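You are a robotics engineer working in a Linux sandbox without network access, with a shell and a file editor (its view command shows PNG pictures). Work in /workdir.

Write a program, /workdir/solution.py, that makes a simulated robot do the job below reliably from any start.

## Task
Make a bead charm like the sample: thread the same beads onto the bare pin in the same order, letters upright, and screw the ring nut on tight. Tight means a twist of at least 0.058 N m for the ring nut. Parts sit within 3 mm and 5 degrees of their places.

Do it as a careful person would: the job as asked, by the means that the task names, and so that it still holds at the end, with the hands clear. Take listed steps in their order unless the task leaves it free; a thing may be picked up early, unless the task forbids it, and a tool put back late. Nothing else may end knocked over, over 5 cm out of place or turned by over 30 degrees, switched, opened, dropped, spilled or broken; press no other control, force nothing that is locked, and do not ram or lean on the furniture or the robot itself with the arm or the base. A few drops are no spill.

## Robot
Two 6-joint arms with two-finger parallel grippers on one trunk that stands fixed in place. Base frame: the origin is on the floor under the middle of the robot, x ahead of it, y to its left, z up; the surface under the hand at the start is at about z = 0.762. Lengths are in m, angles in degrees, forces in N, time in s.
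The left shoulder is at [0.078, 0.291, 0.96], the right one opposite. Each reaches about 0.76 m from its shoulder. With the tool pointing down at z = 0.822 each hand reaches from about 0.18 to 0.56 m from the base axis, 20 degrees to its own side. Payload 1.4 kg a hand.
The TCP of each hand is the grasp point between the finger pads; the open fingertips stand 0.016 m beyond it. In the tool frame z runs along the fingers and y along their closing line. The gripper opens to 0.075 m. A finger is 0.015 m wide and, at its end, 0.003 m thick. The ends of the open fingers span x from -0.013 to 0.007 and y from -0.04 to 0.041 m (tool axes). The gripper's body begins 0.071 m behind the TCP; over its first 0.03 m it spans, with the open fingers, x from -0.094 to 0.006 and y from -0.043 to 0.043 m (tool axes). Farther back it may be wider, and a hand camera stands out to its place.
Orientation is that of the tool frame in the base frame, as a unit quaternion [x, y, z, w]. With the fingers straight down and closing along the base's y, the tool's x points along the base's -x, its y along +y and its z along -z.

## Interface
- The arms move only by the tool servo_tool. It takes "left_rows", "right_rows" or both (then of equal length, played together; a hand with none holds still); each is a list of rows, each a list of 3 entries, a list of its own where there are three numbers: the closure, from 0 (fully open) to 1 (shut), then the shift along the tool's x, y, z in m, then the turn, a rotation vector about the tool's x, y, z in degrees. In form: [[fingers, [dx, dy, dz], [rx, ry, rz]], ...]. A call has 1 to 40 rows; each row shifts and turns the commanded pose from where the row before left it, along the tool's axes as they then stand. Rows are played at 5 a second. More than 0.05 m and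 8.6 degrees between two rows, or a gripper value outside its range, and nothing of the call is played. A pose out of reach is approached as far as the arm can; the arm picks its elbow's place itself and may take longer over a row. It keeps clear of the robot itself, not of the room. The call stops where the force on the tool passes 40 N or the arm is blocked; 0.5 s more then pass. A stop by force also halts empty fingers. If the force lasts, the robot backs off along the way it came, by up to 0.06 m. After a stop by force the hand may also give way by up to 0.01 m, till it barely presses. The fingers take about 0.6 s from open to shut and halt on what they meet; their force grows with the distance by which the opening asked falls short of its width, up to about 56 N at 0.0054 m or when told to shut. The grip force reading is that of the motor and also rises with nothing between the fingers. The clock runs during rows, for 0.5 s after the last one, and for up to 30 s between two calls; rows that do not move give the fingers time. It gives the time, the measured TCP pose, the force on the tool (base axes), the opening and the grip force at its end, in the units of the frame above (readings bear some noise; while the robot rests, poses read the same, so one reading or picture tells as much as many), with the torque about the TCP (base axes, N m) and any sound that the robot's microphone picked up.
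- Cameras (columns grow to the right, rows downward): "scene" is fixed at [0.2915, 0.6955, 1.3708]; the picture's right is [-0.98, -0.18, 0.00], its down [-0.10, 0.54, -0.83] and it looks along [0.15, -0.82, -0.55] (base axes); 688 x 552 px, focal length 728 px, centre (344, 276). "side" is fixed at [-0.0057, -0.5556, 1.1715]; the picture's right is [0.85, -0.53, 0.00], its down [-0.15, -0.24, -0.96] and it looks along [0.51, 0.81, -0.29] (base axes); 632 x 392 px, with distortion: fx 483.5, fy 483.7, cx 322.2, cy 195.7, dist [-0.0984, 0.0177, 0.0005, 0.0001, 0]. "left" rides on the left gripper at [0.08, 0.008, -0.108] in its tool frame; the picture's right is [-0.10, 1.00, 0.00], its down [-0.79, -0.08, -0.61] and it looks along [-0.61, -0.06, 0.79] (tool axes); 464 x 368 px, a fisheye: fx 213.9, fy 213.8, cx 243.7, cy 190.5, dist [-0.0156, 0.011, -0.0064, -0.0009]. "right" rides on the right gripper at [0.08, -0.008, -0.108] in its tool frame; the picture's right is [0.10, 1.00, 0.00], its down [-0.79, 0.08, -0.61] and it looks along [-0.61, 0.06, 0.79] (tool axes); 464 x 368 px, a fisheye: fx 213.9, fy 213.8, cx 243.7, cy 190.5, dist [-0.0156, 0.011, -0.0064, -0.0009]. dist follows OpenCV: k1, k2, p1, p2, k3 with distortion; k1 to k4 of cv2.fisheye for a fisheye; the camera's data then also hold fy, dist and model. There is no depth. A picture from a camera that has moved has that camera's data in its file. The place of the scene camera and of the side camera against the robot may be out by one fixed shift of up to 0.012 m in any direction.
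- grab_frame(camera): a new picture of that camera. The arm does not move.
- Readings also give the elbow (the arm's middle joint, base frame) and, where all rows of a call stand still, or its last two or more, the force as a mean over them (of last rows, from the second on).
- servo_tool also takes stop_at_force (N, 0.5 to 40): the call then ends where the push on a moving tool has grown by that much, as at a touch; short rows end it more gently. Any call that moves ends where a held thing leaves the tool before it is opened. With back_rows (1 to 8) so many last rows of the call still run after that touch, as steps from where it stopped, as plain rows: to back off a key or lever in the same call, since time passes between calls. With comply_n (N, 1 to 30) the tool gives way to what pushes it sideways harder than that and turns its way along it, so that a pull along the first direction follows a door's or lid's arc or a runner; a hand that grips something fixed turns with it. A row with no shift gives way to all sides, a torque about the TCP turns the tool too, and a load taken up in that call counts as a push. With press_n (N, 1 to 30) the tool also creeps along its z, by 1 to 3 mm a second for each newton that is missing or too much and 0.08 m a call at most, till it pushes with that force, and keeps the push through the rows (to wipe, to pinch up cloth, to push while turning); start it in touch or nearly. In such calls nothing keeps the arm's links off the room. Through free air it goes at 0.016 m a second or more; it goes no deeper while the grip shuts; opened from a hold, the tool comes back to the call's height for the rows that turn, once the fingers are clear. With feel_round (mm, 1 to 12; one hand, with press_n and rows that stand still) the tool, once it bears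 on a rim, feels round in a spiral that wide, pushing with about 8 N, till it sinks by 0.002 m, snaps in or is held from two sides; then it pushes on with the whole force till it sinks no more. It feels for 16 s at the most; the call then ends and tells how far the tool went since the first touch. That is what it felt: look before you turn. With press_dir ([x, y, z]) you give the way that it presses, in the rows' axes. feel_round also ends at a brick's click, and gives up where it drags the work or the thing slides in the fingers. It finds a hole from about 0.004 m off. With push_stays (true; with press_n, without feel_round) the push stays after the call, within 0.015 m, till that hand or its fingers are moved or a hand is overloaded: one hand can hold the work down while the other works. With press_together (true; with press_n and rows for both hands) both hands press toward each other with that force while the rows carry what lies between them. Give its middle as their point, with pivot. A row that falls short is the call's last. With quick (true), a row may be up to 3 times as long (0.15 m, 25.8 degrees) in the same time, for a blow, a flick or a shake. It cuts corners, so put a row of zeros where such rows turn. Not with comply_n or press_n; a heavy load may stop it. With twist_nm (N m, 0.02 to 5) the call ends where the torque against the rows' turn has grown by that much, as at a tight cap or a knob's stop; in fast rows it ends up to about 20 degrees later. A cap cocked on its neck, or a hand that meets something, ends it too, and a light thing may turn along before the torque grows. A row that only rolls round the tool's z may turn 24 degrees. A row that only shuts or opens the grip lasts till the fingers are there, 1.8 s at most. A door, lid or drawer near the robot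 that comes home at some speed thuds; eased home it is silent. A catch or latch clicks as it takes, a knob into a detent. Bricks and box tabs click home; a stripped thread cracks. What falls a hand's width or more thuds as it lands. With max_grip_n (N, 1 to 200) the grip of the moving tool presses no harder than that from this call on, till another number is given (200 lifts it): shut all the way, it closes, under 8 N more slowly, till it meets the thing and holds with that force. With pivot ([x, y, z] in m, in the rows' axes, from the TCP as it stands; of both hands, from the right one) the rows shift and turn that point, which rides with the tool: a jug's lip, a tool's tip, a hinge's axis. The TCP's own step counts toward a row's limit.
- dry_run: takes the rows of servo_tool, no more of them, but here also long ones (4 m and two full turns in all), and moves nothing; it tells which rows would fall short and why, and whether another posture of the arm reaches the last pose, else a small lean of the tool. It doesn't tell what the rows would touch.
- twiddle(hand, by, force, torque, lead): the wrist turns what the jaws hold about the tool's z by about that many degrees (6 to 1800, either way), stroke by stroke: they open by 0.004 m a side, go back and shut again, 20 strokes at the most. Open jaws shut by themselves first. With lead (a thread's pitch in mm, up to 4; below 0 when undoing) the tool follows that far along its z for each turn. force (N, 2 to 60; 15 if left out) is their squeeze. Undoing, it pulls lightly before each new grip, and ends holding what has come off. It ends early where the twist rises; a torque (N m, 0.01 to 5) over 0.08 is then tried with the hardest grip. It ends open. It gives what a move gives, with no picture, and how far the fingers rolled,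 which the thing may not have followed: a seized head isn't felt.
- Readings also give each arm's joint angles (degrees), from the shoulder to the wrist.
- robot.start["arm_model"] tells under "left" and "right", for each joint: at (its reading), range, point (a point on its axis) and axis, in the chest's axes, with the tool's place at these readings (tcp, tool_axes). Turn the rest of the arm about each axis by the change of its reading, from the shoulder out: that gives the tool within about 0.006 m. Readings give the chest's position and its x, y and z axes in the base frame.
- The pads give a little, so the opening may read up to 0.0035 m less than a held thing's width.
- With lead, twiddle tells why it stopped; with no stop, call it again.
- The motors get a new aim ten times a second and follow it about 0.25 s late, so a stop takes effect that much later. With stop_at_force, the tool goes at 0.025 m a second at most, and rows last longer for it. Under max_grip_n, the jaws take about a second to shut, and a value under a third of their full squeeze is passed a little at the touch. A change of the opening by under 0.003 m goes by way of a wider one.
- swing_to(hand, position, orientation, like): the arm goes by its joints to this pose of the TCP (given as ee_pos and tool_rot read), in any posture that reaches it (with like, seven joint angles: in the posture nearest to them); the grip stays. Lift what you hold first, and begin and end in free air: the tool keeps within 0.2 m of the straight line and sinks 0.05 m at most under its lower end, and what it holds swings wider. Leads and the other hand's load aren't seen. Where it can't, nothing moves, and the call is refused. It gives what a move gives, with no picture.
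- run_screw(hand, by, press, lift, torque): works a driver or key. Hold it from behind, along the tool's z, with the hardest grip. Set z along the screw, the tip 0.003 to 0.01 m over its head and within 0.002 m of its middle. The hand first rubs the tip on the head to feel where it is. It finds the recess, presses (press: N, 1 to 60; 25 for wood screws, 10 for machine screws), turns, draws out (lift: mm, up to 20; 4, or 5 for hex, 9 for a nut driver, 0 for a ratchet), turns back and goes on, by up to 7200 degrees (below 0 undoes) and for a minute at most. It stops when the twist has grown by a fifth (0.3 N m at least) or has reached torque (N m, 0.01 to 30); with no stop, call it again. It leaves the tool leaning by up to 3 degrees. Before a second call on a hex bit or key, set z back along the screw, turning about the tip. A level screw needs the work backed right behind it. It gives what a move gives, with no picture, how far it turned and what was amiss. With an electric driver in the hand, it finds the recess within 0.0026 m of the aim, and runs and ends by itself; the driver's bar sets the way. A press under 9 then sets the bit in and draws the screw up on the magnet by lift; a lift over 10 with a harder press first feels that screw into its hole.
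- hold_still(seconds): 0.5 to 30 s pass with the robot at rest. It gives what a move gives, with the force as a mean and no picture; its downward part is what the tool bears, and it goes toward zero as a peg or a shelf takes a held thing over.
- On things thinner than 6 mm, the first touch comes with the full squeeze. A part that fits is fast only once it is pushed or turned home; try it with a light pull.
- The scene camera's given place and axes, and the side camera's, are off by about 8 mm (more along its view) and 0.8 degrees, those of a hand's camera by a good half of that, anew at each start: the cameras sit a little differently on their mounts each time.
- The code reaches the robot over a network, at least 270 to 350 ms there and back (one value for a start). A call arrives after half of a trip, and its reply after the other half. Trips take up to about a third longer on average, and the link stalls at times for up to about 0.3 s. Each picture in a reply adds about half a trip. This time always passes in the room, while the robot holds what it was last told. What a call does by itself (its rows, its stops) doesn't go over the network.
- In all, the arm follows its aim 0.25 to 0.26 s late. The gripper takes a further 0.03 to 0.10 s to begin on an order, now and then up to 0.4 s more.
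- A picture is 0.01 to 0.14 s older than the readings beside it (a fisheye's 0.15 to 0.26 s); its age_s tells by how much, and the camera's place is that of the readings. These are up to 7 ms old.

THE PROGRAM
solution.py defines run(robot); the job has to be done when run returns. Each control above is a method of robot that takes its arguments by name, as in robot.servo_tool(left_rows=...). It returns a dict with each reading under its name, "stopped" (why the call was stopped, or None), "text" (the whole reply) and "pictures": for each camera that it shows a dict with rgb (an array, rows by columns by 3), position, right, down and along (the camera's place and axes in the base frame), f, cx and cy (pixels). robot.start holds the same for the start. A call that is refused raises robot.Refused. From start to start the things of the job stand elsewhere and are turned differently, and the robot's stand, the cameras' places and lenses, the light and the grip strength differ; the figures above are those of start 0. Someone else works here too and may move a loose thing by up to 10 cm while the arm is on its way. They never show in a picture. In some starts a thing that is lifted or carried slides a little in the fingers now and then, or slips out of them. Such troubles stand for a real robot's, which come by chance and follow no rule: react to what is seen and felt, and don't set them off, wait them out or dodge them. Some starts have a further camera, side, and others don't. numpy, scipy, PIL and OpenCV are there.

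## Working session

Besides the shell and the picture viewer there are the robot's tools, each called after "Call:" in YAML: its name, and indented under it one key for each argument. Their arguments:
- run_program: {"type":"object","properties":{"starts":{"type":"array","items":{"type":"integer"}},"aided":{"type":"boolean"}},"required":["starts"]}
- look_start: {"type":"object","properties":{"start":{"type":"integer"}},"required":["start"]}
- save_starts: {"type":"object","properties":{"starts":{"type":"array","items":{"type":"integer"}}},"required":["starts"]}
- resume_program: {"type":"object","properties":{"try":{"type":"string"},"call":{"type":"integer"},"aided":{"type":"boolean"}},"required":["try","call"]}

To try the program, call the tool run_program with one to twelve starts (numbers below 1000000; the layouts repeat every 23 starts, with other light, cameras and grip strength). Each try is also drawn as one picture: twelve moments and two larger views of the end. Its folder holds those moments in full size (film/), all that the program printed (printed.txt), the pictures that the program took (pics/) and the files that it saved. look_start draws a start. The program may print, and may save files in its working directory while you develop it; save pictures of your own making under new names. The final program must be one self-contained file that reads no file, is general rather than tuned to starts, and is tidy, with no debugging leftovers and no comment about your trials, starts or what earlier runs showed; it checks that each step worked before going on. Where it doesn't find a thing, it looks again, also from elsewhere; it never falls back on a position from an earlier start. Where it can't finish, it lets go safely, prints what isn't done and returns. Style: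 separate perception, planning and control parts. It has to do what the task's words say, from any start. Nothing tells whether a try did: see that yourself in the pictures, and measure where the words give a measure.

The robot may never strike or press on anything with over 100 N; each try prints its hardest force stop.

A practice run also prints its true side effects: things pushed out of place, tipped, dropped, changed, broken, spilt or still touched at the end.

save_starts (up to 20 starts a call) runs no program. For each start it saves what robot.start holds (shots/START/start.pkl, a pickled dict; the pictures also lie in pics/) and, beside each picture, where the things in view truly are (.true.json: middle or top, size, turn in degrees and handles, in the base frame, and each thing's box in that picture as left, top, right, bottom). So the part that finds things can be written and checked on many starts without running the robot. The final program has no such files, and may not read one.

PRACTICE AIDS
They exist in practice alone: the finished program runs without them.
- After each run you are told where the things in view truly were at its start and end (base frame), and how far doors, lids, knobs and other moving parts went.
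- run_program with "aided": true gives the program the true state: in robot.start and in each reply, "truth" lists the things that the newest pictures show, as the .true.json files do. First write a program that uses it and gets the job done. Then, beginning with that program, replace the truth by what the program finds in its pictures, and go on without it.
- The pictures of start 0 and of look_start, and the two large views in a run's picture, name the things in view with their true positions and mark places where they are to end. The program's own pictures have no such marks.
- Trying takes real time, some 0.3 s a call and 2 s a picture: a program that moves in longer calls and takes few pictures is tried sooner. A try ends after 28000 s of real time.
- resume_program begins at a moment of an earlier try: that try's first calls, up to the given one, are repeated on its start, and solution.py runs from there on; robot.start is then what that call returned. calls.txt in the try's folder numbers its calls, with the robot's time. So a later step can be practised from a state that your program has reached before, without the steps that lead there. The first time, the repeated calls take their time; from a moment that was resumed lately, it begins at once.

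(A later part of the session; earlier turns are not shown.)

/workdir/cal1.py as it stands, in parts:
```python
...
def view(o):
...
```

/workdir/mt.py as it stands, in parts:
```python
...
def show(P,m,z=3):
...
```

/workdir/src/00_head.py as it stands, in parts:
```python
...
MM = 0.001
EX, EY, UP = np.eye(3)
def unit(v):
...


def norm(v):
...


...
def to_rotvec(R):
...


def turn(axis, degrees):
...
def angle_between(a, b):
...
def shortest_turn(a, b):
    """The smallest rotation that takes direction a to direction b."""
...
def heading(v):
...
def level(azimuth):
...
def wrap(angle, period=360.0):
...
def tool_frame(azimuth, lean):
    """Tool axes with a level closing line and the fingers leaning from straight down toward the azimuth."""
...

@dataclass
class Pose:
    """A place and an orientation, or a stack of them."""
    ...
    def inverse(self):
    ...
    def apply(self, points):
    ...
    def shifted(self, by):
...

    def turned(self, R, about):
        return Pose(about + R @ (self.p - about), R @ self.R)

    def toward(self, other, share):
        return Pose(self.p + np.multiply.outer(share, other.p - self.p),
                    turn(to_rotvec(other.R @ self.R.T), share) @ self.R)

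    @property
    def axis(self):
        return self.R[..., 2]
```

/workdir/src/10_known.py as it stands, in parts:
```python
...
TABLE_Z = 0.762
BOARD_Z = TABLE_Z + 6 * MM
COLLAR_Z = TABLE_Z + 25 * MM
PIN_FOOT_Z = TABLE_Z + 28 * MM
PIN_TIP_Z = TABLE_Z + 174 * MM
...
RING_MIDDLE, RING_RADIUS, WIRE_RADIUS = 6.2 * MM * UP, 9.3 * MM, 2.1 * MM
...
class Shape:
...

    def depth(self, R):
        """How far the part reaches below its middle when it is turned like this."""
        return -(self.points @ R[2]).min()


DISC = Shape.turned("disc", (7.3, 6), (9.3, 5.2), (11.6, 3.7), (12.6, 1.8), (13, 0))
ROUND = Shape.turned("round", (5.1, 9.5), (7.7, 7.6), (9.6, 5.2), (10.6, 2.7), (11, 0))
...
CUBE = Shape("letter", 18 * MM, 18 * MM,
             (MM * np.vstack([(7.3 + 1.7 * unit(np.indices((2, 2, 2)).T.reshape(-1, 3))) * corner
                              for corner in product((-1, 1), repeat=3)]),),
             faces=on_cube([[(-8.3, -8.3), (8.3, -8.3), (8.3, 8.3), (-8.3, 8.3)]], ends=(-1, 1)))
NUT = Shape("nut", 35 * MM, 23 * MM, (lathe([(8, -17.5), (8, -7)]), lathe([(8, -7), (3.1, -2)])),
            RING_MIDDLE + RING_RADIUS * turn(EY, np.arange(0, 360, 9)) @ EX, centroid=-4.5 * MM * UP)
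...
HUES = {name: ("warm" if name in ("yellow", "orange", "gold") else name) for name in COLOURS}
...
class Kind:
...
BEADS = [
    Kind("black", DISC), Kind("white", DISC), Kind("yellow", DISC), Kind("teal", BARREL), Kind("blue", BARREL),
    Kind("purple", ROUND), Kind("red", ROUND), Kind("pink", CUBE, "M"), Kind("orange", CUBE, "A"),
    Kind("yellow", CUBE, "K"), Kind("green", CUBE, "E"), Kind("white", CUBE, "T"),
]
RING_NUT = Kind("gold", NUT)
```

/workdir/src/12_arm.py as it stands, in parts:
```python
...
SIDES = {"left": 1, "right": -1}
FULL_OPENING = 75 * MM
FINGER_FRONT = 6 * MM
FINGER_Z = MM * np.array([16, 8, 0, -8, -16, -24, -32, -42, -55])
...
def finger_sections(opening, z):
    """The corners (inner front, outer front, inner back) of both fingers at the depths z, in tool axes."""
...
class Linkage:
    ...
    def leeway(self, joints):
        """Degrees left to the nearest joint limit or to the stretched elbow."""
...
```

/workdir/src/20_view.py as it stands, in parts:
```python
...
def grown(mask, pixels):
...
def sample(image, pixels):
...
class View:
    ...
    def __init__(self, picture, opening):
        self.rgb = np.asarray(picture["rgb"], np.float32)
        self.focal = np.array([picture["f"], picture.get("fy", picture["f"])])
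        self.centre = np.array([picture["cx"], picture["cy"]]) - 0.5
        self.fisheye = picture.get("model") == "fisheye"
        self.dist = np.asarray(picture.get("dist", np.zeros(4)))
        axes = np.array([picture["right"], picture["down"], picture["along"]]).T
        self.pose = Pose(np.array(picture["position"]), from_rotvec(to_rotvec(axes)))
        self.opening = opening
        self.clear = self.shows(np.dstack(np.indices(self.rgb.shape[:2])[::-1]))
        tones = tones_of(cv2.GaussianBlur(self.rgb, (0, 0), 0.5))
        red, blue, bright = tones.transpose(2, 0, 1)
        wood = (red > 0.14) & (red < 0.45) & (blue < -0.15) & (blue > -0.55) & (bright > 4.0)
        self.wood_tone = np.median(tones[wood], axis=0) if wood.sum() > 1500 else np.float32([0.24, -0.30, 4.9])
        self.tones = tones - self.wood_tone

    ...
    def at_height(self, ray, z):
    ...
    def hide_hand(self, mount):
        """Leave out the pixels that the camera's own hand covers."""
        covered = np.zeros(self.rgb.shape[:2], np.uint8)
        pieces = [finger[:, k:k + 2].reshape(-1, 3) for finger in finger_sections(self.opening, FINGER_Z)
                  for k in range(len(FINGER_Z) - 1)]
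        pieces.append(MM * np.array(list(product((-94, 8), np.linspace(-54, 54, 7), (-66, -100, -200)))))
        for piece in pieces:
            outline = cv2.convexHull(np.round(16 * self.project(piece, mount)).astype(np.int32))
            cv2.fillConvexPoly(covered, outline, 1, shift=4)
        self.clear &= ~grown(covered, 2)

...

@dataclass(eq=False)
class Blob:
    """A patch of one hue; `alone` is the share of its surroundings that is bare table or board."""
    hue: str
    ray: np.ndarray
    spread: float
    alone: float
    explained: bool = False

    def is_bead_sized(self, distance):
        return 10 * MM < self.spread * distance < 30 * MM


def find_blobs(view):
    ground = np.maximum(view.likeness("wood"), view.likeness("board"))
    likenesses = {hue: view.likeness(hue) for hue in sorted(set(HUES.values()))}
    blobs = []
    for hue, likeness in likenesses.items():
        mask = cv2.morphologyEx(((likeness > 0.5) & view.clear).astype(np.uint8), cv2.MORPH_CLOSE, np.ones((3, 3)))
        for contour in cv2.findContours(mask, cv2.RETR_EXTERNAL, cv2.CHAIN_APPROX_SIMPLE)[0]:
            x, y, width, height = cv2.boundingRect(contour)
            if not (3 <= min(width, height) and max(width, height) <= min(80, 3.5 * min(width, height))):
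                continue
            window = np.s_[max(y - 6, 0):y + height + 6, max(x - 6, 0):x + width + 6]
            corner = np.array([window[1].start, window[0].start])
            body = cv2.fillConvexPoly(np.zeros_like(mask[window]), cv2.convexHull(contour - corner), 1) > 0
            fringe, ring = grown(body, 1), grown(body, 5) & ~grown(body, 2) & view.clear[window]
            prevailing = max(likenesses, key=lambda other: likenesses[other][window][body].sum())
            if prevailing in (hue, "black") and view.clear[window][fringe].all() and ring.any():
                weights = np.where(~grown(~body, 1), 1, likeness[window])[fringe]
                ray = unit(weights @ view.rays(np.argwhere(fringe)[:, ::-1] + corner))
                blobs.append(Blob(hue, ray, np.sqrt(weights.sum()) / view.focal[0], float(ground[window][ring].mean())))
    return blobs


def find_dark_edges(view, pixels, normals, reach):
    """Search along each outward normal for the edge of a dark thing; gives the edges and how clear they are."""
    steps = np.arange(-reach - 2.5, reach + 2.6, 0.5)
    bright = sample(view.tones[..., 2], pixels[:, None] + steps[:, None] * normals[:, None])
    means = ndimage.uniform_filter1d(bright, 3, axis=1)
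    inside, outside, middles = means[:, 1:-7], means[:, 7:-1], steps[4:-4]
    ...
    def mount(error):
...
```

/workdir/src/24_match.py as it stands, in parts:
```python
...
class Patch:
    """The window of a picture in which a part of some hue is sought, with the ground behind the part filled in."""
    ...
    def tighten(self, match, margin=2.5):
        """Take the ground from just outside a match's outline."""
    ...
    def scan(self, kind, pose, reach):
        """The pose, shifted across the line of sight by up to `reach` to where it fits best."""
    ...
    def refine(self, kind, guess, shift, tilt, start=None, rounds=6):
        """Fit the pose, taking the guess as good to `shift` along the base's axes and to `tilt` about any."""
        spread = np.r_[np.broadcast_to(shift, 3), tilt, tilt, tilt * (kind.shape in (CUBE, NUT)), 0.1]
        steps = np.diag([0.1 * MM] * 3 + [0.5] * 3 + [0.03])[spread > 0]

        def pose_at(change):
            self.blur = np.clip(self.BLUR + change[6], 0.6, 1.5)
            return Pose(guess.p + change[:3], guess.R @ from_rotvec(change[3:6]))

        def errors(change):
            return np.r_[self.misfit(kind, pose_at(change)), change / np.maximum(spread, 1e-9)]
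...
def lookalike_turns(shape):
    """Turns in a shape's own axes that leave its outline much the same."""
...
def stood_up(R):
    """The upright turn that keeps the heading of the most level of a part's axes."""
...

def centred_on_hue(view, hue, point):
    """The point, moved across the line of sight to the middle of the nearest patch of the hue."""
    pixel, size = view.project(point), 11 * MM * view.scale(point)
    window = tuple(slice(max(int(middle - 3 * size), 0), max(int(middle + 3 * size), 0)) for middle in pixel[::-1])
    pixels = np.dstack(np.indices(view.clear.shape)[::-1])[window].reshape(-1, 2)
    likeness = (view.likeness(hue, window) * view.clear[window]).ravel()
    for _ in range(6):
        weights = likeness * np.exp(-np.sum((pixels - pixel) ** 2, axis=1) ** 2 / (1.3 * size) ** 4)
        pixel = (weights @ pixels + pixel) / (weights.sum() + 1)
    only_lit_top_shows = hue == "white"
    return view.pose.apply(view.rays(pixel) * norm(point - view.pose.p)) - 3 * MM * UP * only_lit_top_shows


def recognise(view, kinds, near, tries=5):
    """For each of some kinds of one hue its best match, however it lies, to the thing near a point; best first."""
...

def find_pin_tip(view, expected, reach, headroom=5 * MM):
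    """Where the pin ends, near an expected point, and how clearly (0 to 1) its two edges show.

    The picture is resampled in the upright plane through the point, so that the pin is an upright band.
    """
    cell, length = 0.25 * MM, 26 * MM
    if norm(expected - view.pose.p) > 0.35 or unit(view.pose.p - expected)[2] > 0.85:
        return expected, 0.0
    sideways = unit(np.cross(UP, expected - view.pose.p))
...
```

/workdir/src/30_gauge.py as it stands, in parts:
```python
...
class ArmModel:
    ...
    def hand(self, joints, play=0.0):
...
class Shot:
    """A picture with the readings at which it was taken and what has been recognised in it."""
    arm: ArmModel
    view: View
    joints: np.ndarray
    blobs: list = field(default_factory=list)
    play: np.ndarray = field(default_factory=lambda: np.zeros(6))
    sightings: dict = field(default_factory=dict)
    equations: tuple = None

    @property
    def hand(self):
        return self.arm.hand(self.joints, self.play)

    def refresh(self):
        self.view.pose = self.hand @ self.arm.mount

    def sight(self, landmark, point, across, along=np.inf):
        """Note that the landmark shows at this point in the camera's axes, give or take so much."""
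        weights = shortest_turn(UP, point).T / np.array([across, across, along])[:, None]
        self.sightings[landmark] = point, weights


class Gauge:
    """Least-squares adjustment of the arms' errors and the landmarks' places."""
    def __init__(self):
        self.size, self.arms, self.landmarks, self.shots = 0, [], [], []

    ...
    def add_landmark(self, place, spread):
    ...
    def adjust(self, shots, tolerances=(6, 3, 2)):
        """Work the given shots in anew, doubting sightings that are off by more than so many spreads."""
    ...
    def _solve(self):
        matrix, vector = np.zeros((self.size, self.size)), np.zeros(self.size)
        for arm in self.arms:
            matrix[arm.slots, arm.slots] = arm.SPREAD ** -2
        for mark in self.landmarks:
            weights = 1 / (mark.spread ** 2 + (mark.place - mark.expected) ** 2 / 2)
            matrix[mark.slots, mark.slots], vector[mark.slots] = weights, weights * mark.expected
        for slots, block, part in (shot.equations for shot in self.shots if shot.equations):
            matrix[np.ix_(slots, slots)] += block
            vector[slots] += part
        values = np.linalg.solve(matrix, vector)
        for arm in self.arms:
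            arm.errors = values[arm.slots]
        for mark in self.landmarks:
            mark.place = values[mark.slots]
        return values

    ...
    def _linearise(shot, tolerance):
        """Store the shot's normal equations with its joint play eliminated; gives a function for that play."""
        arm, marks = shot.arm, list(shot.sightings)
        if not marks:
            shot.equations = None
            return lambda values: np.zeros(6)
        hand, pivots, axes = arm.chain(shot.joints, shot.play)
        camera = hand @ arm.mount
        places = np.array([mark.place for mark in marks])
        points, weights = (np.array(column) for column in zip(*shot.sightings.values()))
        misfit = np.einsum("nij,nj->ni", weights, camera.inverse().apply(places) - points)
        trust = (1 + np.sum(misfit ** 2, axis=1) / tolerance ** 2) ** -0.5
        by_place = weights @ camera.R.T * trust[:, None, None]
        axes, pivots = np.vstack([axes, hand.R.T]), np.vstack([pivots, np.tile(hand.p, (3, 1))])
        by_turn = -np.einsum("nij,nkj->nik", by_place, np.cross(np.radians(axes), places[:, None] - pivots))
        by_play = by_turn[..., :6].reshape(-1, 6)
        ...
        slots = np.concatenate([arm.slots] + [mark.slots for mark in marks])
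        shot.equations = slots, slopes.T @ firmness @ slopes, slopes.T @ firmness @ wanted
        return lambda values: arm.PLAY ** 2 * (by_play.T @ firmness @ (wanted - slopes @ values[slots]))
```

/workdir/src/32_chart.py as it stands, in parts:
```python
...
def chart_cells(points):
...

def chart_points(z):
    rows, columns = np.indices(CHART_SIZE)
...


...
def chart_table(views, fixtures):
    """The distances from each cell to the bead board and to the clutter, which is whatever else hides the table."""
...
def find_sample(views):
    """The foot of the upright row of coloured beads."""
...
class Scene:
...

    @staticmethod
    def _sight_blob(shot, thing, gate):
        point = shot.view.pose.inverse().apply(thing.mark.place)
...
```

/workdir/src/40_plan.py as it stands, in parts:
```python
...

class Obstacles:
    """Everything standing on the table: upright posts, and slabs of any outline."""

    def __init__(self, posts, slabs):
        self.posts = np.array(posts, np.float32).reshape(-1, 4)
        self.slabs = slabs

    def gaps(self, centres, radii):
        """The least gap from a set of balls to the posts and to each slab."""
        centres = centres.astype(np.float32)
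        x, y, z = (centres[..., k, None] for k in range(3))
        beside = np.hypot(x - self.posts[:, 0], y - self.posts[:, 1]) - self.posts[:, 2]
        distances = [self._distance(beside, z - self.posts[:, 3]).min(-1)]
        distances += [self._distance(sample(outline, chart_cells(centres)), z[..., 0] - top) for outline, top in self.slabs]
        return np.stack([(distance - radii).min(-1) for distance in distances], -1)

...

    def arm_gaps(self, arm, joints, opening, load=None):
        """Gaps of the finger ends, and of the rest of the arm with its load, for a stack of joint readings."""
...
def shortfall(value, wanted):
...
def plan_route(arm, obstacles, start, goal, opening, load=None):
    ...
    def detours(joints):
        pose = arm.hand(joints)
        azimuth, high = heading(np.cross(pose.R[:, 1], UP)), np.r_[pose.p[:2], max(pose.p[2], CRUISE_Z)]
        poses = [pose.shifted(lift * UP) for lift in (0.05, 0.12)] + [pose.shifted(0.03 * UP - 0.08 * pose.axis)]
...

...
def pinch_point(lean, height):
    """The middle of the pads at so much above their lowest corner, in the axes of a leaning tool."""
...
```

```bash
cd /workdir && cp -r src src_old && python - <<'EOF'
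import re
def sub(path, a, b, n=1):
    s=open(path).read(); assert s.count(a)>=1, (path,a); open(path,'w').write(s.replace(a,b) if n==0 else s.replace(a,b,n))
# gauge keeps equations only
p='src/30_gauge.py'
sub(p,'''    blobs: list = field(default_factory=list)
    play: np.ndarray = field(default_factory=lambda: np.zeros(6))
    sightings: dict = field(default_factory=dict)
    equations: tuple = None

''','''    play: np.ndarray
    sightings: dict = field(default_factory=dict)
    fitted: set = field(default_factory=set)
    key: object = field(default_factory=object)

    @cached_property
    def blobs(self):
        return find_blobs(self.view)

''')
sub(p,'''        self.view.pose = self.hand @ self.arm.mount

''','''        self.view.pose = self.hand @ self.arm.mount
        self.view.hide_hand(self.arm.mount)

''')
sub(p,'self.size, self.arms, self.landmarks, self.shots = 0, [], [], []','self.size, self.arms, self.landmarks, self.equations = 0, [], [], {}')
sub(p,'in (shot.equations for shot in self.shots if shot.equations):','in self.equations.values():')
sub(p,'''    @staticmethod
    def _linearise(shot, tolerance):''','''    def _linearise(self, shot, tolerance):''')
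sub(p,'''            shot.equations = None
            return lambda values: np.zeros(6)''','''            self.equations.pop(shot.key, None)
            return lambda values: shot.play''')
sub(p,'shot.equations = slots,','self.equations[shot.key] = slots,')
p='src/20_view.py'
sub(p,'''        self.clear = self.shows(np.dstack(np.indices(self.rgb.shape[:2])[::-1]))
''','''        self.clear = self.framed = self.shows(np.dstack(np.indices(self.rgb.shape[:2])[::-1]))
''')
sub(p,'self.clear &= ~grown(covered, 2)','self.clear = self.framed & ~grown(covered, 2)')
p='src/10_known.py'
sub(p,'''RING_NUT = Kind("gold", NUT)
''','''RING_NUT = Kind("gold", NUT)


def kinds_of(hue):
    return [kind for kind in [*BEADS, RING_NUT] if HUES[kind.colour] == hue]
''')
sub(p,'''    def depth(self, R):''','''    @property
    def foot(self):
        return -self.height / 2 * UP

    @property
    def handle(self):
        """Where the fingers hold it."""
        return RING_MIDDLE if self.wire is not None else np.zeros(3)

    @property
    def is_round(self):
        """Whether it is the same all round and either way up."""
        return self.name in ("disc", "round", "barrel")

    def depth(self, R):''')
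p='src/24_match.py'
sub(p,'tilt * (kind.shape in (CUBE, NUT))','tilt * (not kind.shape.is_round)')
sub(p,'''def find_pin_tip(''','''def track(view, kind, guess, reach, tilts, turns=(np.eye(3),)):
    """Matches near a guess, one for each freedom to tilt; the guess may be off by any of some turns in its own axes."""
    patch = Patch(view, guess.p, kind.shape.radius + reach + MM, HUES[kind.colour])
    found = patch.scan(kind, guess, reach)
    draft = min((patch.refine(kind, Pose(found.p, found.R @ R), 3 * MM, 10, rounds=3) for R in turns), key=by_cost)
    R = min((guess.R @ R for R in turns), key=lambda R: norm(to_rotvec(R.T @ draft.pose.R)))
    patch.tighten(draft)
    return [patch.refine(kind, Pose(draft.pose.p, R), 2 * MM, tilt, draft.pose if tilt > 5 else None) for tilt in tilts]


def on_sight_line(view, point, expected, spread):
    """Of the places that look the same as a point, the likeliest for something expected elsewhere."""
    ray, wanted = (point - view.pose.p) / spread, (expected - view.pose.p) / spread
    return view.pose.p + ray * spread * (ray @ wanted) / (ray @ ray)


def see_held(shot, kind, inside, doubt_turn=False):
    """The pose in the tool's axes of a held part that was last at `inside`, or None if it doesn't show."""
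    guess = shot.hand @ inside
    turns = lookalike_turns(kind.shape) if doubt_turn and kind.letter else [np.eye(3)]
    same, slid = track(shot.view, kind, guess, 8 * MM, (0.3, 15), turns)
    match = slid if angle_between(same.pose.axis, slid.pose.axis) > 6 and slid.cost < 0.8 * same.cost - 3 else same
    if match.belief < 0.25:
        return None
    handle = on_sight_line(shot.view, match.pose.apply(kind.shape.handle), guess.apply(kind.shape.handle), np.array([1, 1, 2.5]))
    return shot.hand.inverse() @ Pose(handle - match.pose.R @ kind.shape.handle, match.pose.R)


def find_pin_tip(''')
s=open('src/32_chart.py').read()
s=s[:s.index('@dataclass(eq=False)\nclass Thing')]+'''@dataclass(eq=False)
class Thing:
    """A loose part, or the pin's gold collar; its landmark is the middle of what shows of it."""
    hue: str
    mark: Landmark
    kind: Kind = None
    R: np.ndarray = field(default_factory=lambda: np.eye(3))
    belief: float = 0.0

    @property
    def pose(self):
        return Pose(self.mark.place - self.R @ self.kind.shape.centroid, self.R)


class Scene:
    """What the pictures so far tell about the things on the table."""
    BEAD_Z = TABLE_Z + 11 * MM

    def __init__(self):
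        self.gauge, self.things, self.stack = Gauge(), [], []
        self.collar = self.tip = self.sample = self.board = self.clutter = None

    @property
    def stack_top(self):
        return np.r_[self.tip.place[:2], PIN_FOOT_Z + sum(kind.shape.height for kind in self.stack)]

    def ground(self, point):
        return BOARD_Z if self.board is not None and look_up(self.board, point) < 0 else TABLE_Z

    def find(self, kind):
        return max((thing for thing in self.things if thing.kind is kind), key=lambda thing: thing.belief, default=None)

    def take_in(self, shots, gates=(2.5, 1.2)):
        """Find the known things among the shots' blobs, within ever fewer degrees, and adjust to them."""
        for gate in gates:
            for shot, thing in product(shots, self.things + [self.collar] * bool(self.collar)):
                if thing not in shot.fitted:
                    self._sight_blob(shot, thing, gate)
            self.gauge.adjust(shots, (4 * gate, 2 * gate))

    @staticmethod
    def _sight_blob(shot, thing, gate):
        point = shot.view.pose.inverse().apply(thing.mark.place)
        blobs = [blob for blob in shot.blobs if blob.hue == thing.hue and blob.is_bead_sized(norm(point))]
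        nearest = min(blobs, key=lambda blob: angle_between(blob.ray, point), default=None)
        shot.sightings.pop(thing.mark, None)
        if nearest and angle_between(nearest.ray, point) < gate:
            nearest.explained = True
            shows_in_part = thing.hue == "white" or thing.kind is RING_NUT or (thing.hue == "warm" and not thing.kind)
            shot.sight(thing.mark, nearest.ray * norm(point), (4 if shows_in_part else 1) * max(0.8 * MM, 0.003 * norm(point)))

    @staticmethod
    def _sight_match(shot, thing, match):
        seen = shot.view.pose.inverse().apply(match.pose.apply(match.kind.shape.centroid))
        shot.sight(thing.mark, seen, 0.0025 * norm(seen) * (2 if match.kind is RING_NUT else 1), 0.05 * norm(seen))
        shot.fitted.add(thing)

    def add_thing(self, hue, place):
        self.things.append(Thing(hue, self.gauge.add_landmark(place, (0.05, 0.05, 3 * MM))))
        return self.things[-1]

    def _may_lean(self, thing):
        """Whether something is near enough to prop the thing up."""
        place = thing.mark.place
        others = [(other.mark.place, 27 * MM) for other in self.things if other is not thing]
        others += [(self.tip.place, 50 * MM), (self.sample, 65 * MM)]
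        return -5 * MM < look_up(self.board, place) < 17 * MM or any(norm((place - at)[:2]) < reach for at, reach in others)

    def _set_turn(self, thing, R):
        """Note how a thing lies, and so at what height its middle is."""
        shape, mark = thing.kind.shape, thing.mark
        resting = come_to_rest(shape, R)
        is_level = not self._may_lean(thing) or norm(to_rotvec(resting @ R.T)) < (30 if shape is NUT else 9)
        thing.R = resting if is_level else R
        ground = self.ground(mark.place) if is_level else TABLE_Z
        mark.expected[2] = ground + shape.depth(thing.R) + thing.R[2] @ shape.centroid
        mark.spread[2] = (0.5 if is_level else 1.5) * MM

    def _identify(self, thing, shots):
        """Tell a thing's kind from the nearest shots that show it, or forget it if it is no part at all."""
        kinds, shots = kinds_of(thing.hue), [shot for shot in shots if thing.mark in shot.sightings]
        nearest = sorted(shots, key=lambda shot: norm(shot.view.pose.p - thing.mark.place))[:3 if len(kinds) > 1 else 2]
        matches = [{match.kind: match for match in recognise(shot.view, kinds, thing.mark.place, 3)} for shot in nearest]
        beliefs = {kind: np.mean([found[kind].belief for found in matches] or [0]) for kind in kinds}
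        thing.kind = max(kinds, key=beliefs.get)
        thing.belief = beliefs[thing.kind] * min(1, 0.4 + 0.1 * len(shots))
        if beliefs[thing.kind] < 0.3:
            self.things.remove(thing)
            return
        for shot, found in zip(nearest, matches):
            self._sight_match(shot, thing, found[thing.kind])
        self._set_turn(thing, stood_up(matches[0][thing.kind].pose.R))
        thing.mark.spread[2] = 2 * MM

    def inspect(self, shot, thing):
        """Tell anew from a near shot what a thing is and how it lies; it is forgotten if it has gone."""
        match = recognise(shot.view, kinds_of(thing.hue), thing.mark.place)[0]
        if match.belief < 0.35:
            self.things.remove(thing)
            return
        seen = on_sight_line(shot.view, match.pose.apply(match.kind.shape.centroid), thing.mark.place, np.array([10, 10, 1]))
        moved = norm(seen - thing.mark.place) > 8 * MM
        shot.sightings.pop(thing.mark, None)
        thing.kind, thing.belief = match.kind, match.belief
        thing.mark = self.gauge.add_landmark(seen if moved else thing.mark.place, np.full(3, 0.05 if moved else 2 * MM))
        self._set_turn(thing, match.pose.R)
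        self._sight_match(shot, thing, match)
        self.gauge.adjust([shot])

    def follow_up(self, shot, thing):
        """Refine a thing's pose from a further shot; False if it isn't where it was."""
        match, = track(shot.view, thing.kind, thing.pose, 6 * MM, [10])
        if match.belief < 0.25:
            return False
        self._set_turn(thing, thing.pose.toward(match.pose, 0.6).R)
        self._sight_match(shot, thing, match)
        self.gauge.adjust([shot], (20, 10, 5))
        return True

    def _is_on_a_pin(self, shot, blob):
        """Whether the blob may belong to the sample or to what is threaded on the pin."""
        feet = [self.sample] * (self.sample is not None) + ([self.tip.place] if self.tip else [])
        points = [np.r_[foot[:2], z] for foot in feet for z in np.arange(COLLAR_Z, PIN_TIP_Z + 0.035, 4 * MM)]
        return any(norm(np.cross(point, blob.ray)) < 11 * MM for point in shot.view.pose.inverse().apply(np.reshape(points, (-1, 3))))

    def _clusters(self, shots, wanted, z, radius, support):
        """Hues and places on which the wanted blobs of at least so many shots agree, best supported first."""
        found = []
        for shot, blob in ((shot, blob) for shot in shots for blob in shot.blobs if wanted(blob)):
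            place = shot.view.at_height(blob.ray, z)
            distance = norm(place - shot.view.pose.p)
            if blob.is_bead_sized(distance) and shot.view.pose.p[2] - z > 0.33 * distance and not self._is_on_a_pin(shot, blob):
                found.append((shot, blob.hue, place))
        while found:
            groups = [{other[0]: other for other in found if other[1] == hue and norm(other[2] - place) < radius}
                      for _, hue, place in found]
            group = list(max(groups, key=len).values())
            if len(group) < support:
                return
            hue, place = group[0][1], np.median([member[2] for member in group], axis=0)
            found = [other for other in found if other[1] != hue or norm(other[2] - place) > 1.6 * radius]
            yield hue, place

    def _is_vacant(self, place, things):
        """Whether a loose part could lie there beside these things."""
        return (look_up(self.clutter, place) > 0 and all(norm(place - thing.mark.place) > 14 * MM for thing in things)
                and norm((place - self.sample)[:2]) > 35 * MM and norm((place - self.tip.place)[:2]) > 30 * MM)

    def discover(self, shots, support, hues=HUES.values()):
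        """Add the things that so many of the shots show and that are not yet known."""
        def is_new(blob):
            return blob.hue in hues and blob.alone > 0.3 and not blob.explained

        for hue, place in self._clusters(shots, is_new, self.BEAD_Z, 8 * MM, support):
            if self._is_vacant(place, [thing for thing in self.things if thing.hue == hue]):
                thing = self.add_thing(hue, place)
                for shot in shots:
                    self._sight_blob(shot, thing, 2.5)
        self.take_in(shots)
        for thing in [thing for thing in self.things if not thing.kind]:
            self._identify(thing, shots)
        self.take_in(shots)
        ranked, self.things = sorted(self.things, key=lambda thing: -thing.belief), []
        for thing in ranked:
            if self._is_vacant(thing.mark.place, [other for other in self.things if other.hue == thing.hue]):
                self.things.append(thing)

    def survey(self, shots):
        """Calibrate the arms on the beads that are alone in their hue, then find all the rest; False without a pin."""
        views = [shot.view for shot in shots]
        for hue in sorted(set(HUES.values()) - {"black"} - {thing.hue for thing in self.things}):
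            clusters = self._clusters(shots, lambda blob: blob.hue == hue and blob.alone > 0.7, self.BEAD_Z, 0.05, 3)
            for _, place in islice(clusters, int(len(kinds_of(hue)) == 1)):
                self.add_thing(hue, place)
        self.take_in(shots, (12, 6, 3, 1.5))
        self.sample = find_sample(views)
        collars = [place for _, place in self._clusters(shots, lambda blob: blob.hue == "warm", COLLAR_Z, 10 * MM, 2)]
        evidence = [sum(max(find_pin_tip(view, np.r_[place[:2], PIN_TIP_Z], 12 * MM)[1] - 0.6, 0) for view in views)
                    for place in collars]
        if max(evidence, default=0) < 0.4:
            return False
        collar = collars[np.argmax(evidence)]
        self.tip = self.gauge.add_landmark(np.r_[collar[:2], PIN_TIP_Z], (5 * MM, 5 * MM, 0.3 * MM))
        self.collar = Thing("warm", self.gauge.add_landmark(collar, (0.05, 0.05, 2 * MM)))
        for reach in (12 * MM, 5 * MM):
            for shot in shots:
                self.sight_tip(shot, reach)
            self.take_in(shots)
        for _ in range(2):
            self.board, self.clutter = chart_table(views, (self.sample, self.tip.place))
            self.discover(shots, 2)
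            self.sample = find_sample(views)
        return True

    def sight_tip(self, shot, reach):
        """Look for the pin's free end, by way of the top bead once the pin is full; tells whether it showed."""
        if self.stack and self.stack_top[2] > PIN_TIP_Z - 18 * MM:
            top = self.stack[-1]
            middle = self.stack_top + top.shape.foot
            turns = turn(UP, (0,) if top.shape.is_round else (0, 22, 45, 68))
            match, = track(shot.view, top, Pose(middle), reach, [1], turns)
            point = on_sight_line(shot.view, match.pose.p, middle, np.ones(3)) + self.tip.place - middle
            shows = match.belief > 0.35
        else:
            point, clarity = find_pin_tip(shot.view, self.tip.place, reach)
            shows = clarity > 0.65
        shot.sightings.pop(self.tip, None)
        if shows:
            seen = shot.view.pose.inverse().apply(point)
            shot.sight(self.tip, seen, 0.002 * norm(seen))
        return shows

    def see_nut(self, shot, height):
        """The pose of the nut on the pin, whose middle is near some height, or None if it doesn't show."""
        middle = np.r_[self.tip.place[:2], height]
        match, = track(shot.view, RING_NUT, Pose(middle), 3 * MM, [8], turn(UP, np.arange(0, 180, 20)))
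        place = on_sight_line(shot.view, match.pose.p, middle, np.array([1, 1, 10]))
        return Pose(place, stood_up(match.pose.R)) if match.belief > 0.25 else None


'''
s=s.replace('''def chart_points(z):''','''def look_up(chart, points):
    return sample(chart, chart_cells(points))


def chart_points(z):''')
open('src/32_chart.py','w').write(s)
sub('src/24_match.py','''def centred_on_hue(''','''def come_to_rest(shape, R):
    """The nearest turn in which a shape rests on level ground."""
    up = R[2]
    if shape is CUBE:
        resting = np.sign(up) * (np.abs(up) == np.abs(up).max())
    elif shape is DISC or abs(up[2]) > (0.85 if shape is ROUND else 0.6):
        resting = np.sign(up[2]) * UP
    else:
        resting = up if shape is ROUND else unit(up * (1, 1, 0))
    return shortest_turn(R @ resting, UP) @ R


def centred_on_hue(''')
EOF
cat > /tmp/plan_tail.py <<'EOF'
EOF
python - <<'EOF'
s=open('/workdir/src/40_plan.py').read()
s=s.replace('''class Obstacles:
    """Everything standing on the table: upright posts, and slabs of any outline."""

    def __init__(self, posts, slabs):
        self.posts = np.array(posts, np.float32).reshape(-1, 4)
        self.slabs = slabs
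''','''class Obstacles:
    """All that stands in the way but one thing: upright posts (x, y, radius, top), and slabs of any outline."""

    def __init__(self, scene, but=None):
        pin, sample_foot = scene.tip.place[:2], scene.sample[:2]
        posts = [(*sample_foot, 50 * MM, TABLE_Z + 28 * MM), (*sample_foot, 15 * MM, TABLE_Z + 213 * MM),
                 (*pin, 34 * MM, TABLE_Z + 18 * MM), (*pin, 13 * MM, scene.stack_top[2])]
        if but is not scene.tip:
            posts.append((*pin, 12 * MM, PIN_TIP_Z + 30 * MM) if RING_NUT in scene.stack else (*pin, 4 * MM, PIN_TIP_Z))
        posts += [(*thing.mark.place[:2], 12 * MM, thing.pose.p[2] + thing.kind.shape.depth(thing.R))
                  for thing in scene.things if thing is not but]
        self.posts = np.float32(posts)
        self.slabs = [(scene.board, BOARD_Z - 2 * MM), (scene.clutter - 8 * MM, TABLE_Z + 55 * MM),
                      (np.float32(chart_points(0)[..., 0] - STAND_FRONT), STAND_TOP)]
''')
s=s.replace("sample(outline, chart_cells(centres))","look_up(outline, centres)")
s=s.replace('''azimuth, high = heading(np.cross(pose.R[:, 1], UP)), np.r_''','''azimuth, high = azimuth_of(pose), np.r_''')
s=s.rstrip()+'''


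def posture_costs(arm, obstacles, poses, opening, gap=12 * MM, leeway=5.0):
    """For a stack of hand poses, how near each comes to obstacles, to joint limits and to the other arm's side."""
    joints = arm.joints(poses)
    ends, rest = obstacles.arm_gaps(arm, joints, opening)
    across = -np.sign(arm.linkage.base[1]) * (poses.p - 0.15 * poses.axis)[:, 1]
    return (10 * (shortfall(ends.min(1), 5 * MM) + shortfall(rest.min(1), gap) + shortfall(arm.linkage.leeway(joints), leeway))
            + (np.maximum(across - 0.1, 0) / 0.04) ** 2 + (wrap(azimuth_of(poses) - joints[:, 0]) / 130) ** 2)


def sight_costs(arm, obstacles, poses, point):
    """For a stack of hand poses, how much stands between the camera and a point."""
    eyes = (poses @ arm.mount).p
    line = point + (eyes - point)[:, None] * np.linspace(0.15, 0.95, 12)[:, None]
    return np.minimum(5 * shortfall(obstacles.gaps(line, 0).min(1), 8 * MM), 15)


def plan_views(arms, obstacles, point, slope, distance=0.22):
    """Arms and hand poses from which a camera looks down on a point at some slope, from ever new sides."""
    azimuths, options = np.arange(-120, 121, 15), []
    R = tool_frame(azimuths, 68 - slope)
    for arm in arms:
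        eyes = point + distance * (np.sin(np.radians(slope)) * UP - np.cos(np.radians(slope)) * level(azimuths))
        poses = Pose(eyes - R @ arm.mount.p, R)
        costs = posture_costs(arm, obstacles, poses, FULL_OPENING, 25 * MM) + sight_costs(arm, obstacles, poses, point + 20 * MM * UP)
        options += [(cost, azimuths[k], arm, poses[k]) for k, cost in enumerate(costs) if cost < 20]
    while options:
        _, azimuth, arm, pose = min(options, key=itemgetter(0))
        options = [option for option in options if abs(option[1] - azimuth) > 40]
        yield arm, pose


def lean_against(hole):
    """How far the fingers lean from a part's own downward direction, given its hole's direction in the tool's axes."""
    return np.degrees(np.arctan2(-hole[..., 0], -hole[..., 2]))


def right_way_up(shape, inside):
    """A held part's pose, taken the other way up where that makes no difference and suits threading."""
    flip = shape.is_round and not -35 < lean_against(inside.axis) <= 145
    return Pose(inside.p, inside.R @ turn(EX, 180 * flip))


def plan_threading(arm, obstacles, tip, shape, inside):
    """The best pose of a hand that holds a part upright with its foot on the pin's tip, and its cost."""
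    lean = lean_against(inside.axis)
    parts = Pose(np.tile(tip - shape.foot, (36, 1)), turn(UP, np.arange(0, 360, 10)))
    poses = parts @ inside.inverse()
    costs = posture_costs(arm, obstacles, poses, shape.width + 20 * MM, 25 * MM, 12)
    costs += (wrap(azimuth_of(poses) - heading(tip - arm.linkage.base)) / 40) ** 2
    costs += ((lean - 36) / 22) ** 2 + (max(29 - lean, lean - 80, 0) / 2) ** 2
    return poses[np.argmin(costs)], costs.min()


def regrasp_costs(shape, holes):
    """For a part about to be let go with its hole in these directions: the risk of that, and the work then left."""
    tilts = np.degrees(np.arccos(np.clip(np.abs(holes[..., 2]) if shape.is_round else holes[..., 2], -1, 1)))
    points_back = 0 if shape.is_round else (np.degrees(np.arctan2(holes[..., 1], holes[..., 0])) / 80) ** 4
    lying = 6 + points_back + (np.abs(tilts - 90) / 18) ** 4
    return np.minimum((tilts / 18) ** 4, lying if shape is not DISC else np.inf)


LEANS = np.arange(-25, 51, 5)
REGRASP_COST = 14


def plan_set_down(arm, scene, shape, inside, near):
    """A hand pose that puts a held part down on a free spot, as nearly upright as the hand can."""
    obstacles = Obstacles(scene)
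    spots = chart_points(TABLE_Z + 8 * MM)[::8, ::8].reshape(-1, 3)
    room = np.minimum(np.delete(obstacles.gaps(spots[:, None], 0), 1, axis=1).min(1), np.abs(look_up(scene.board, spots)))
    handy = np.array([0.42, 0.12 * np.sign(arm.linkage.base[1]), spots[0, 2]])
    badness = 20 * shortfall(room, 50 * MM) + np.sum((spots - handy) ** 2 + 0.3 * (spots - near) ** 2, axis=1) / 0.1 ** 2
    azimuths, leans = (grid.ravel() for grid in np.meshgrid(np.arange(-135, 136, 15), LEANS))
    R, options = tool_frame(azimuths, leans), []
    solid = np.vstack([inside.apply(shape.points), finger_sections(shape.width, FINGER_Z).reshape(-1, 3)])
    for spot in np.argsort(badness)[:4]:
        heights = scene.ground(spots[spot]) + MM - (R[:, 2] @ solid.T).min(1)
        poses = Pose(np.c_[(spots[spot] - R @ inside.p)[:, :2], heights], R)
        costs = badness[spot] + posture_costs(arm, obstacles, poses, shape.width + 14 * MM) + regrasp_costs(shape, R @ inside.axis)
        options.append((costs.min(), poses[np.argmin(costs)]))
    return min(options, key=itemgetter(0))[1]


@dataclass(eq=False)
class Grasp:
    """An arm, its hand's pose at the part, and the width that the fingers will close on."""
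    arm: ArmModel
    pose: Pose
    width: float
    cost: float

    @property
    def opening(self):
        return max(self.width + 14 * MM, 22 * MM)


def closing_lines(shape, R):
    """The azimuths at which fingers can close across a part's hole, with the part's width there and a cost."""
    angles = np.arange(0, 360, 10 if shape.is_round else 90)
    lines = level(angles) @ R.T
    widths = np.where((shape is NUT) & (angles % 180 == 90), 2 * WIRE_RADIUS, shape.width)
    slopes = np.degrees(np.arcsin(np.clip(lines[:, 2], -1, 1)))
    costs = (slopes / (8 if shape.is_round else 14)) ** 2 + 7 * ((shape is NUT) & (widths == shape.width))
    return [(heading(np.cross(line, UP)), width, cost) for line, width, cost in zip(lines, widths, costs) if cost < 25]


LOOK_HEIGHT, NEAR_HEIGHT = 45 * MM, 20 * MM


def plan_grasp(arms, scene, thing, like=None):
    """The cheapest way to take a thing, counting what follows; `like` is a grasp to stay close to."""
    shape, obstacles, at_pin = thing.kind.shape, Obstacles(scene, thing), Obstacles(scene, scene.tip)
    handle = thing.pose.apply(shape.handle)
    pinches = np.array([pinch_point(lean, min(0.72 * (handle[2] - scene.ground(handle)), 8.2 * MM)) for lean in LEANS])
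    grasps = []
    for arm in arms:
        leans = np.arange(20, 91, 7)
        threading = [plan_threading(arm, at_pin, scene.tip.place, shape, Pose(np.zeros(3), tool_frame(0, lean).T))[1] for lean in leans]
        for azimuth, width, cost in closing_lines(shape, thing.R):
            R = tool_frame(azimuth, LEANS)
            poses = Pose(handle - (R @ pinches[..., None])[..., 0], R)
            holes = np.array([right_way_up(shape, pose.inverse() @ thing.pose).axis for pose in poses])
            later = regrasp_costs(shape, np.einsum("kij,nj->nki", tool_frame(0, LEANS), holes) * (1, 0, 1) ** np.ones(3)
                                  if shape.is_round else np.einsum("akij,nj->naki", tool_frame(np.array([[-110], [0], [110]]), LEANS), holes))
            later = REGRASP_COST + later.reshape(len(LEANS), -1).min(1)
            costs = cost + np.minimum(np.interp(lean_against(holes), leans, threading, np.inf, np.inf), later)
            costs += np.minimum(((LEANS - 35) / 14) ** 2, 2.5) + sight_costs(arm, obstacles, poses.shifted(LOOK_HEIGHT * UP), handle)
            opening = Grasp(arm, poses, width, 0).opening
            costs += np.max([posture_costs(arm, obstacles, poses.shifted(z * UP), opening) for z in (0, NEAR_HEIGHT, LOOK_HEIGHT)], axis=0)
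            if like:
                costs += 6 * np.minimum(np.sum(to_rotvec(R @ like.pose.R.T) ** 2, axis=1) / 15 ** 2 + (arm is not like.arm), 1)
            grasps.append(Grasp(arm, poses[np.argmin(costs)], width, costs.min()))
    return min(grasps, key=lambda grasp: grasp.cost)


class HoleSearch:
    """Where to set a part down on the pin's tip next, as a level offset from the best estimate of the right place."""
    OFFSETS = MM * np.mgrid[-9:9.1:0.4, -4:4.1:0.4].reshape(2, -1).T
    SPREAD, CATCH = np.array([2.0, 0.7]) * MM, 1.3 * MM

    def __init__(self, azimuth):
        self.offsets = np.c_[self.OFFSETS, np.zeros(len(self.OFFSETS))] @ turn(UP, azimuth).T
        self.odds = (1 + np.sum((self.OFFSETS / self.SPREAD) ** 2, axis=1) / 4) ** -3

    def _caught(self, offset):
        return np.exp(-(np.linalg.norm((self.offsets - offset)[:, :2], axis=1) / self.CATCH) ** 4)

    def best(self):
        return max(self.offsets, key=lambda offset: self._caught(offset) @ self.odds)

    def missed(self, offset):
        self.odds = self.odds * (1 - 0.85 * self._caught(offset))


STROKE_LEAN, STROKE_OPENING = 45, 40 * MM


def stroke_pose(ring, azimuth):
    """The pose of a hand that holds the nut's ring, whose middle is given, from some azimuth."""
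    R = tool_frame(azimuth, STROKE_LEAN)
    return Pose(ring - R @ pinch_point(STROKE_LEAN, 8.2 * MM), R)


def plan_strokes(arm, obstacles, ring):
    """The lowest and the highest azimuth between which a hand can swing round the nut."""
    azimuths = np.round(heading(ring - arm.linkage.base)) + np.arange(-80, 81, 2)
    fine = posture_costs(arm, obstacles, stroke_pose(ring, azimuths), STROKE_OPENING, 25 * MM, 8) < 1.5
    runs, count = ndimage.label(fine)
    if not count:
        return azimuths[40], azimuths[40]
    return azimuths[runs == 1 + np.argmax(np.bincount(runs)[1:])][[0, -1]]


'''
open('/workdir/src/40_plan.py','w').write(s)
s=open('/workdir/src/00_head.py').read()
s=s.replace('''@dataclass
class Pose:''','''def azimuth_of(pose):
    return np.degrees(np.arctan2(-pose.R[..., 0, 1], pose.R[..., 1, 1]))


@dataclass
class Pose:''')
open('/workdir/src/00_head.py','w').write(s)
s=open('/workdir/src/12_arm.py').read()
s=s.replace('''FULL_OPENING = 75 * MM
''','''STAND_FRONT, STAND_TOP = 0.175, 0.845
FULL_OPENING = 75 * MM
''')
open('/workdir/src/12_arm.py','w').write(s)
EOF
```

```text
(no output)
```

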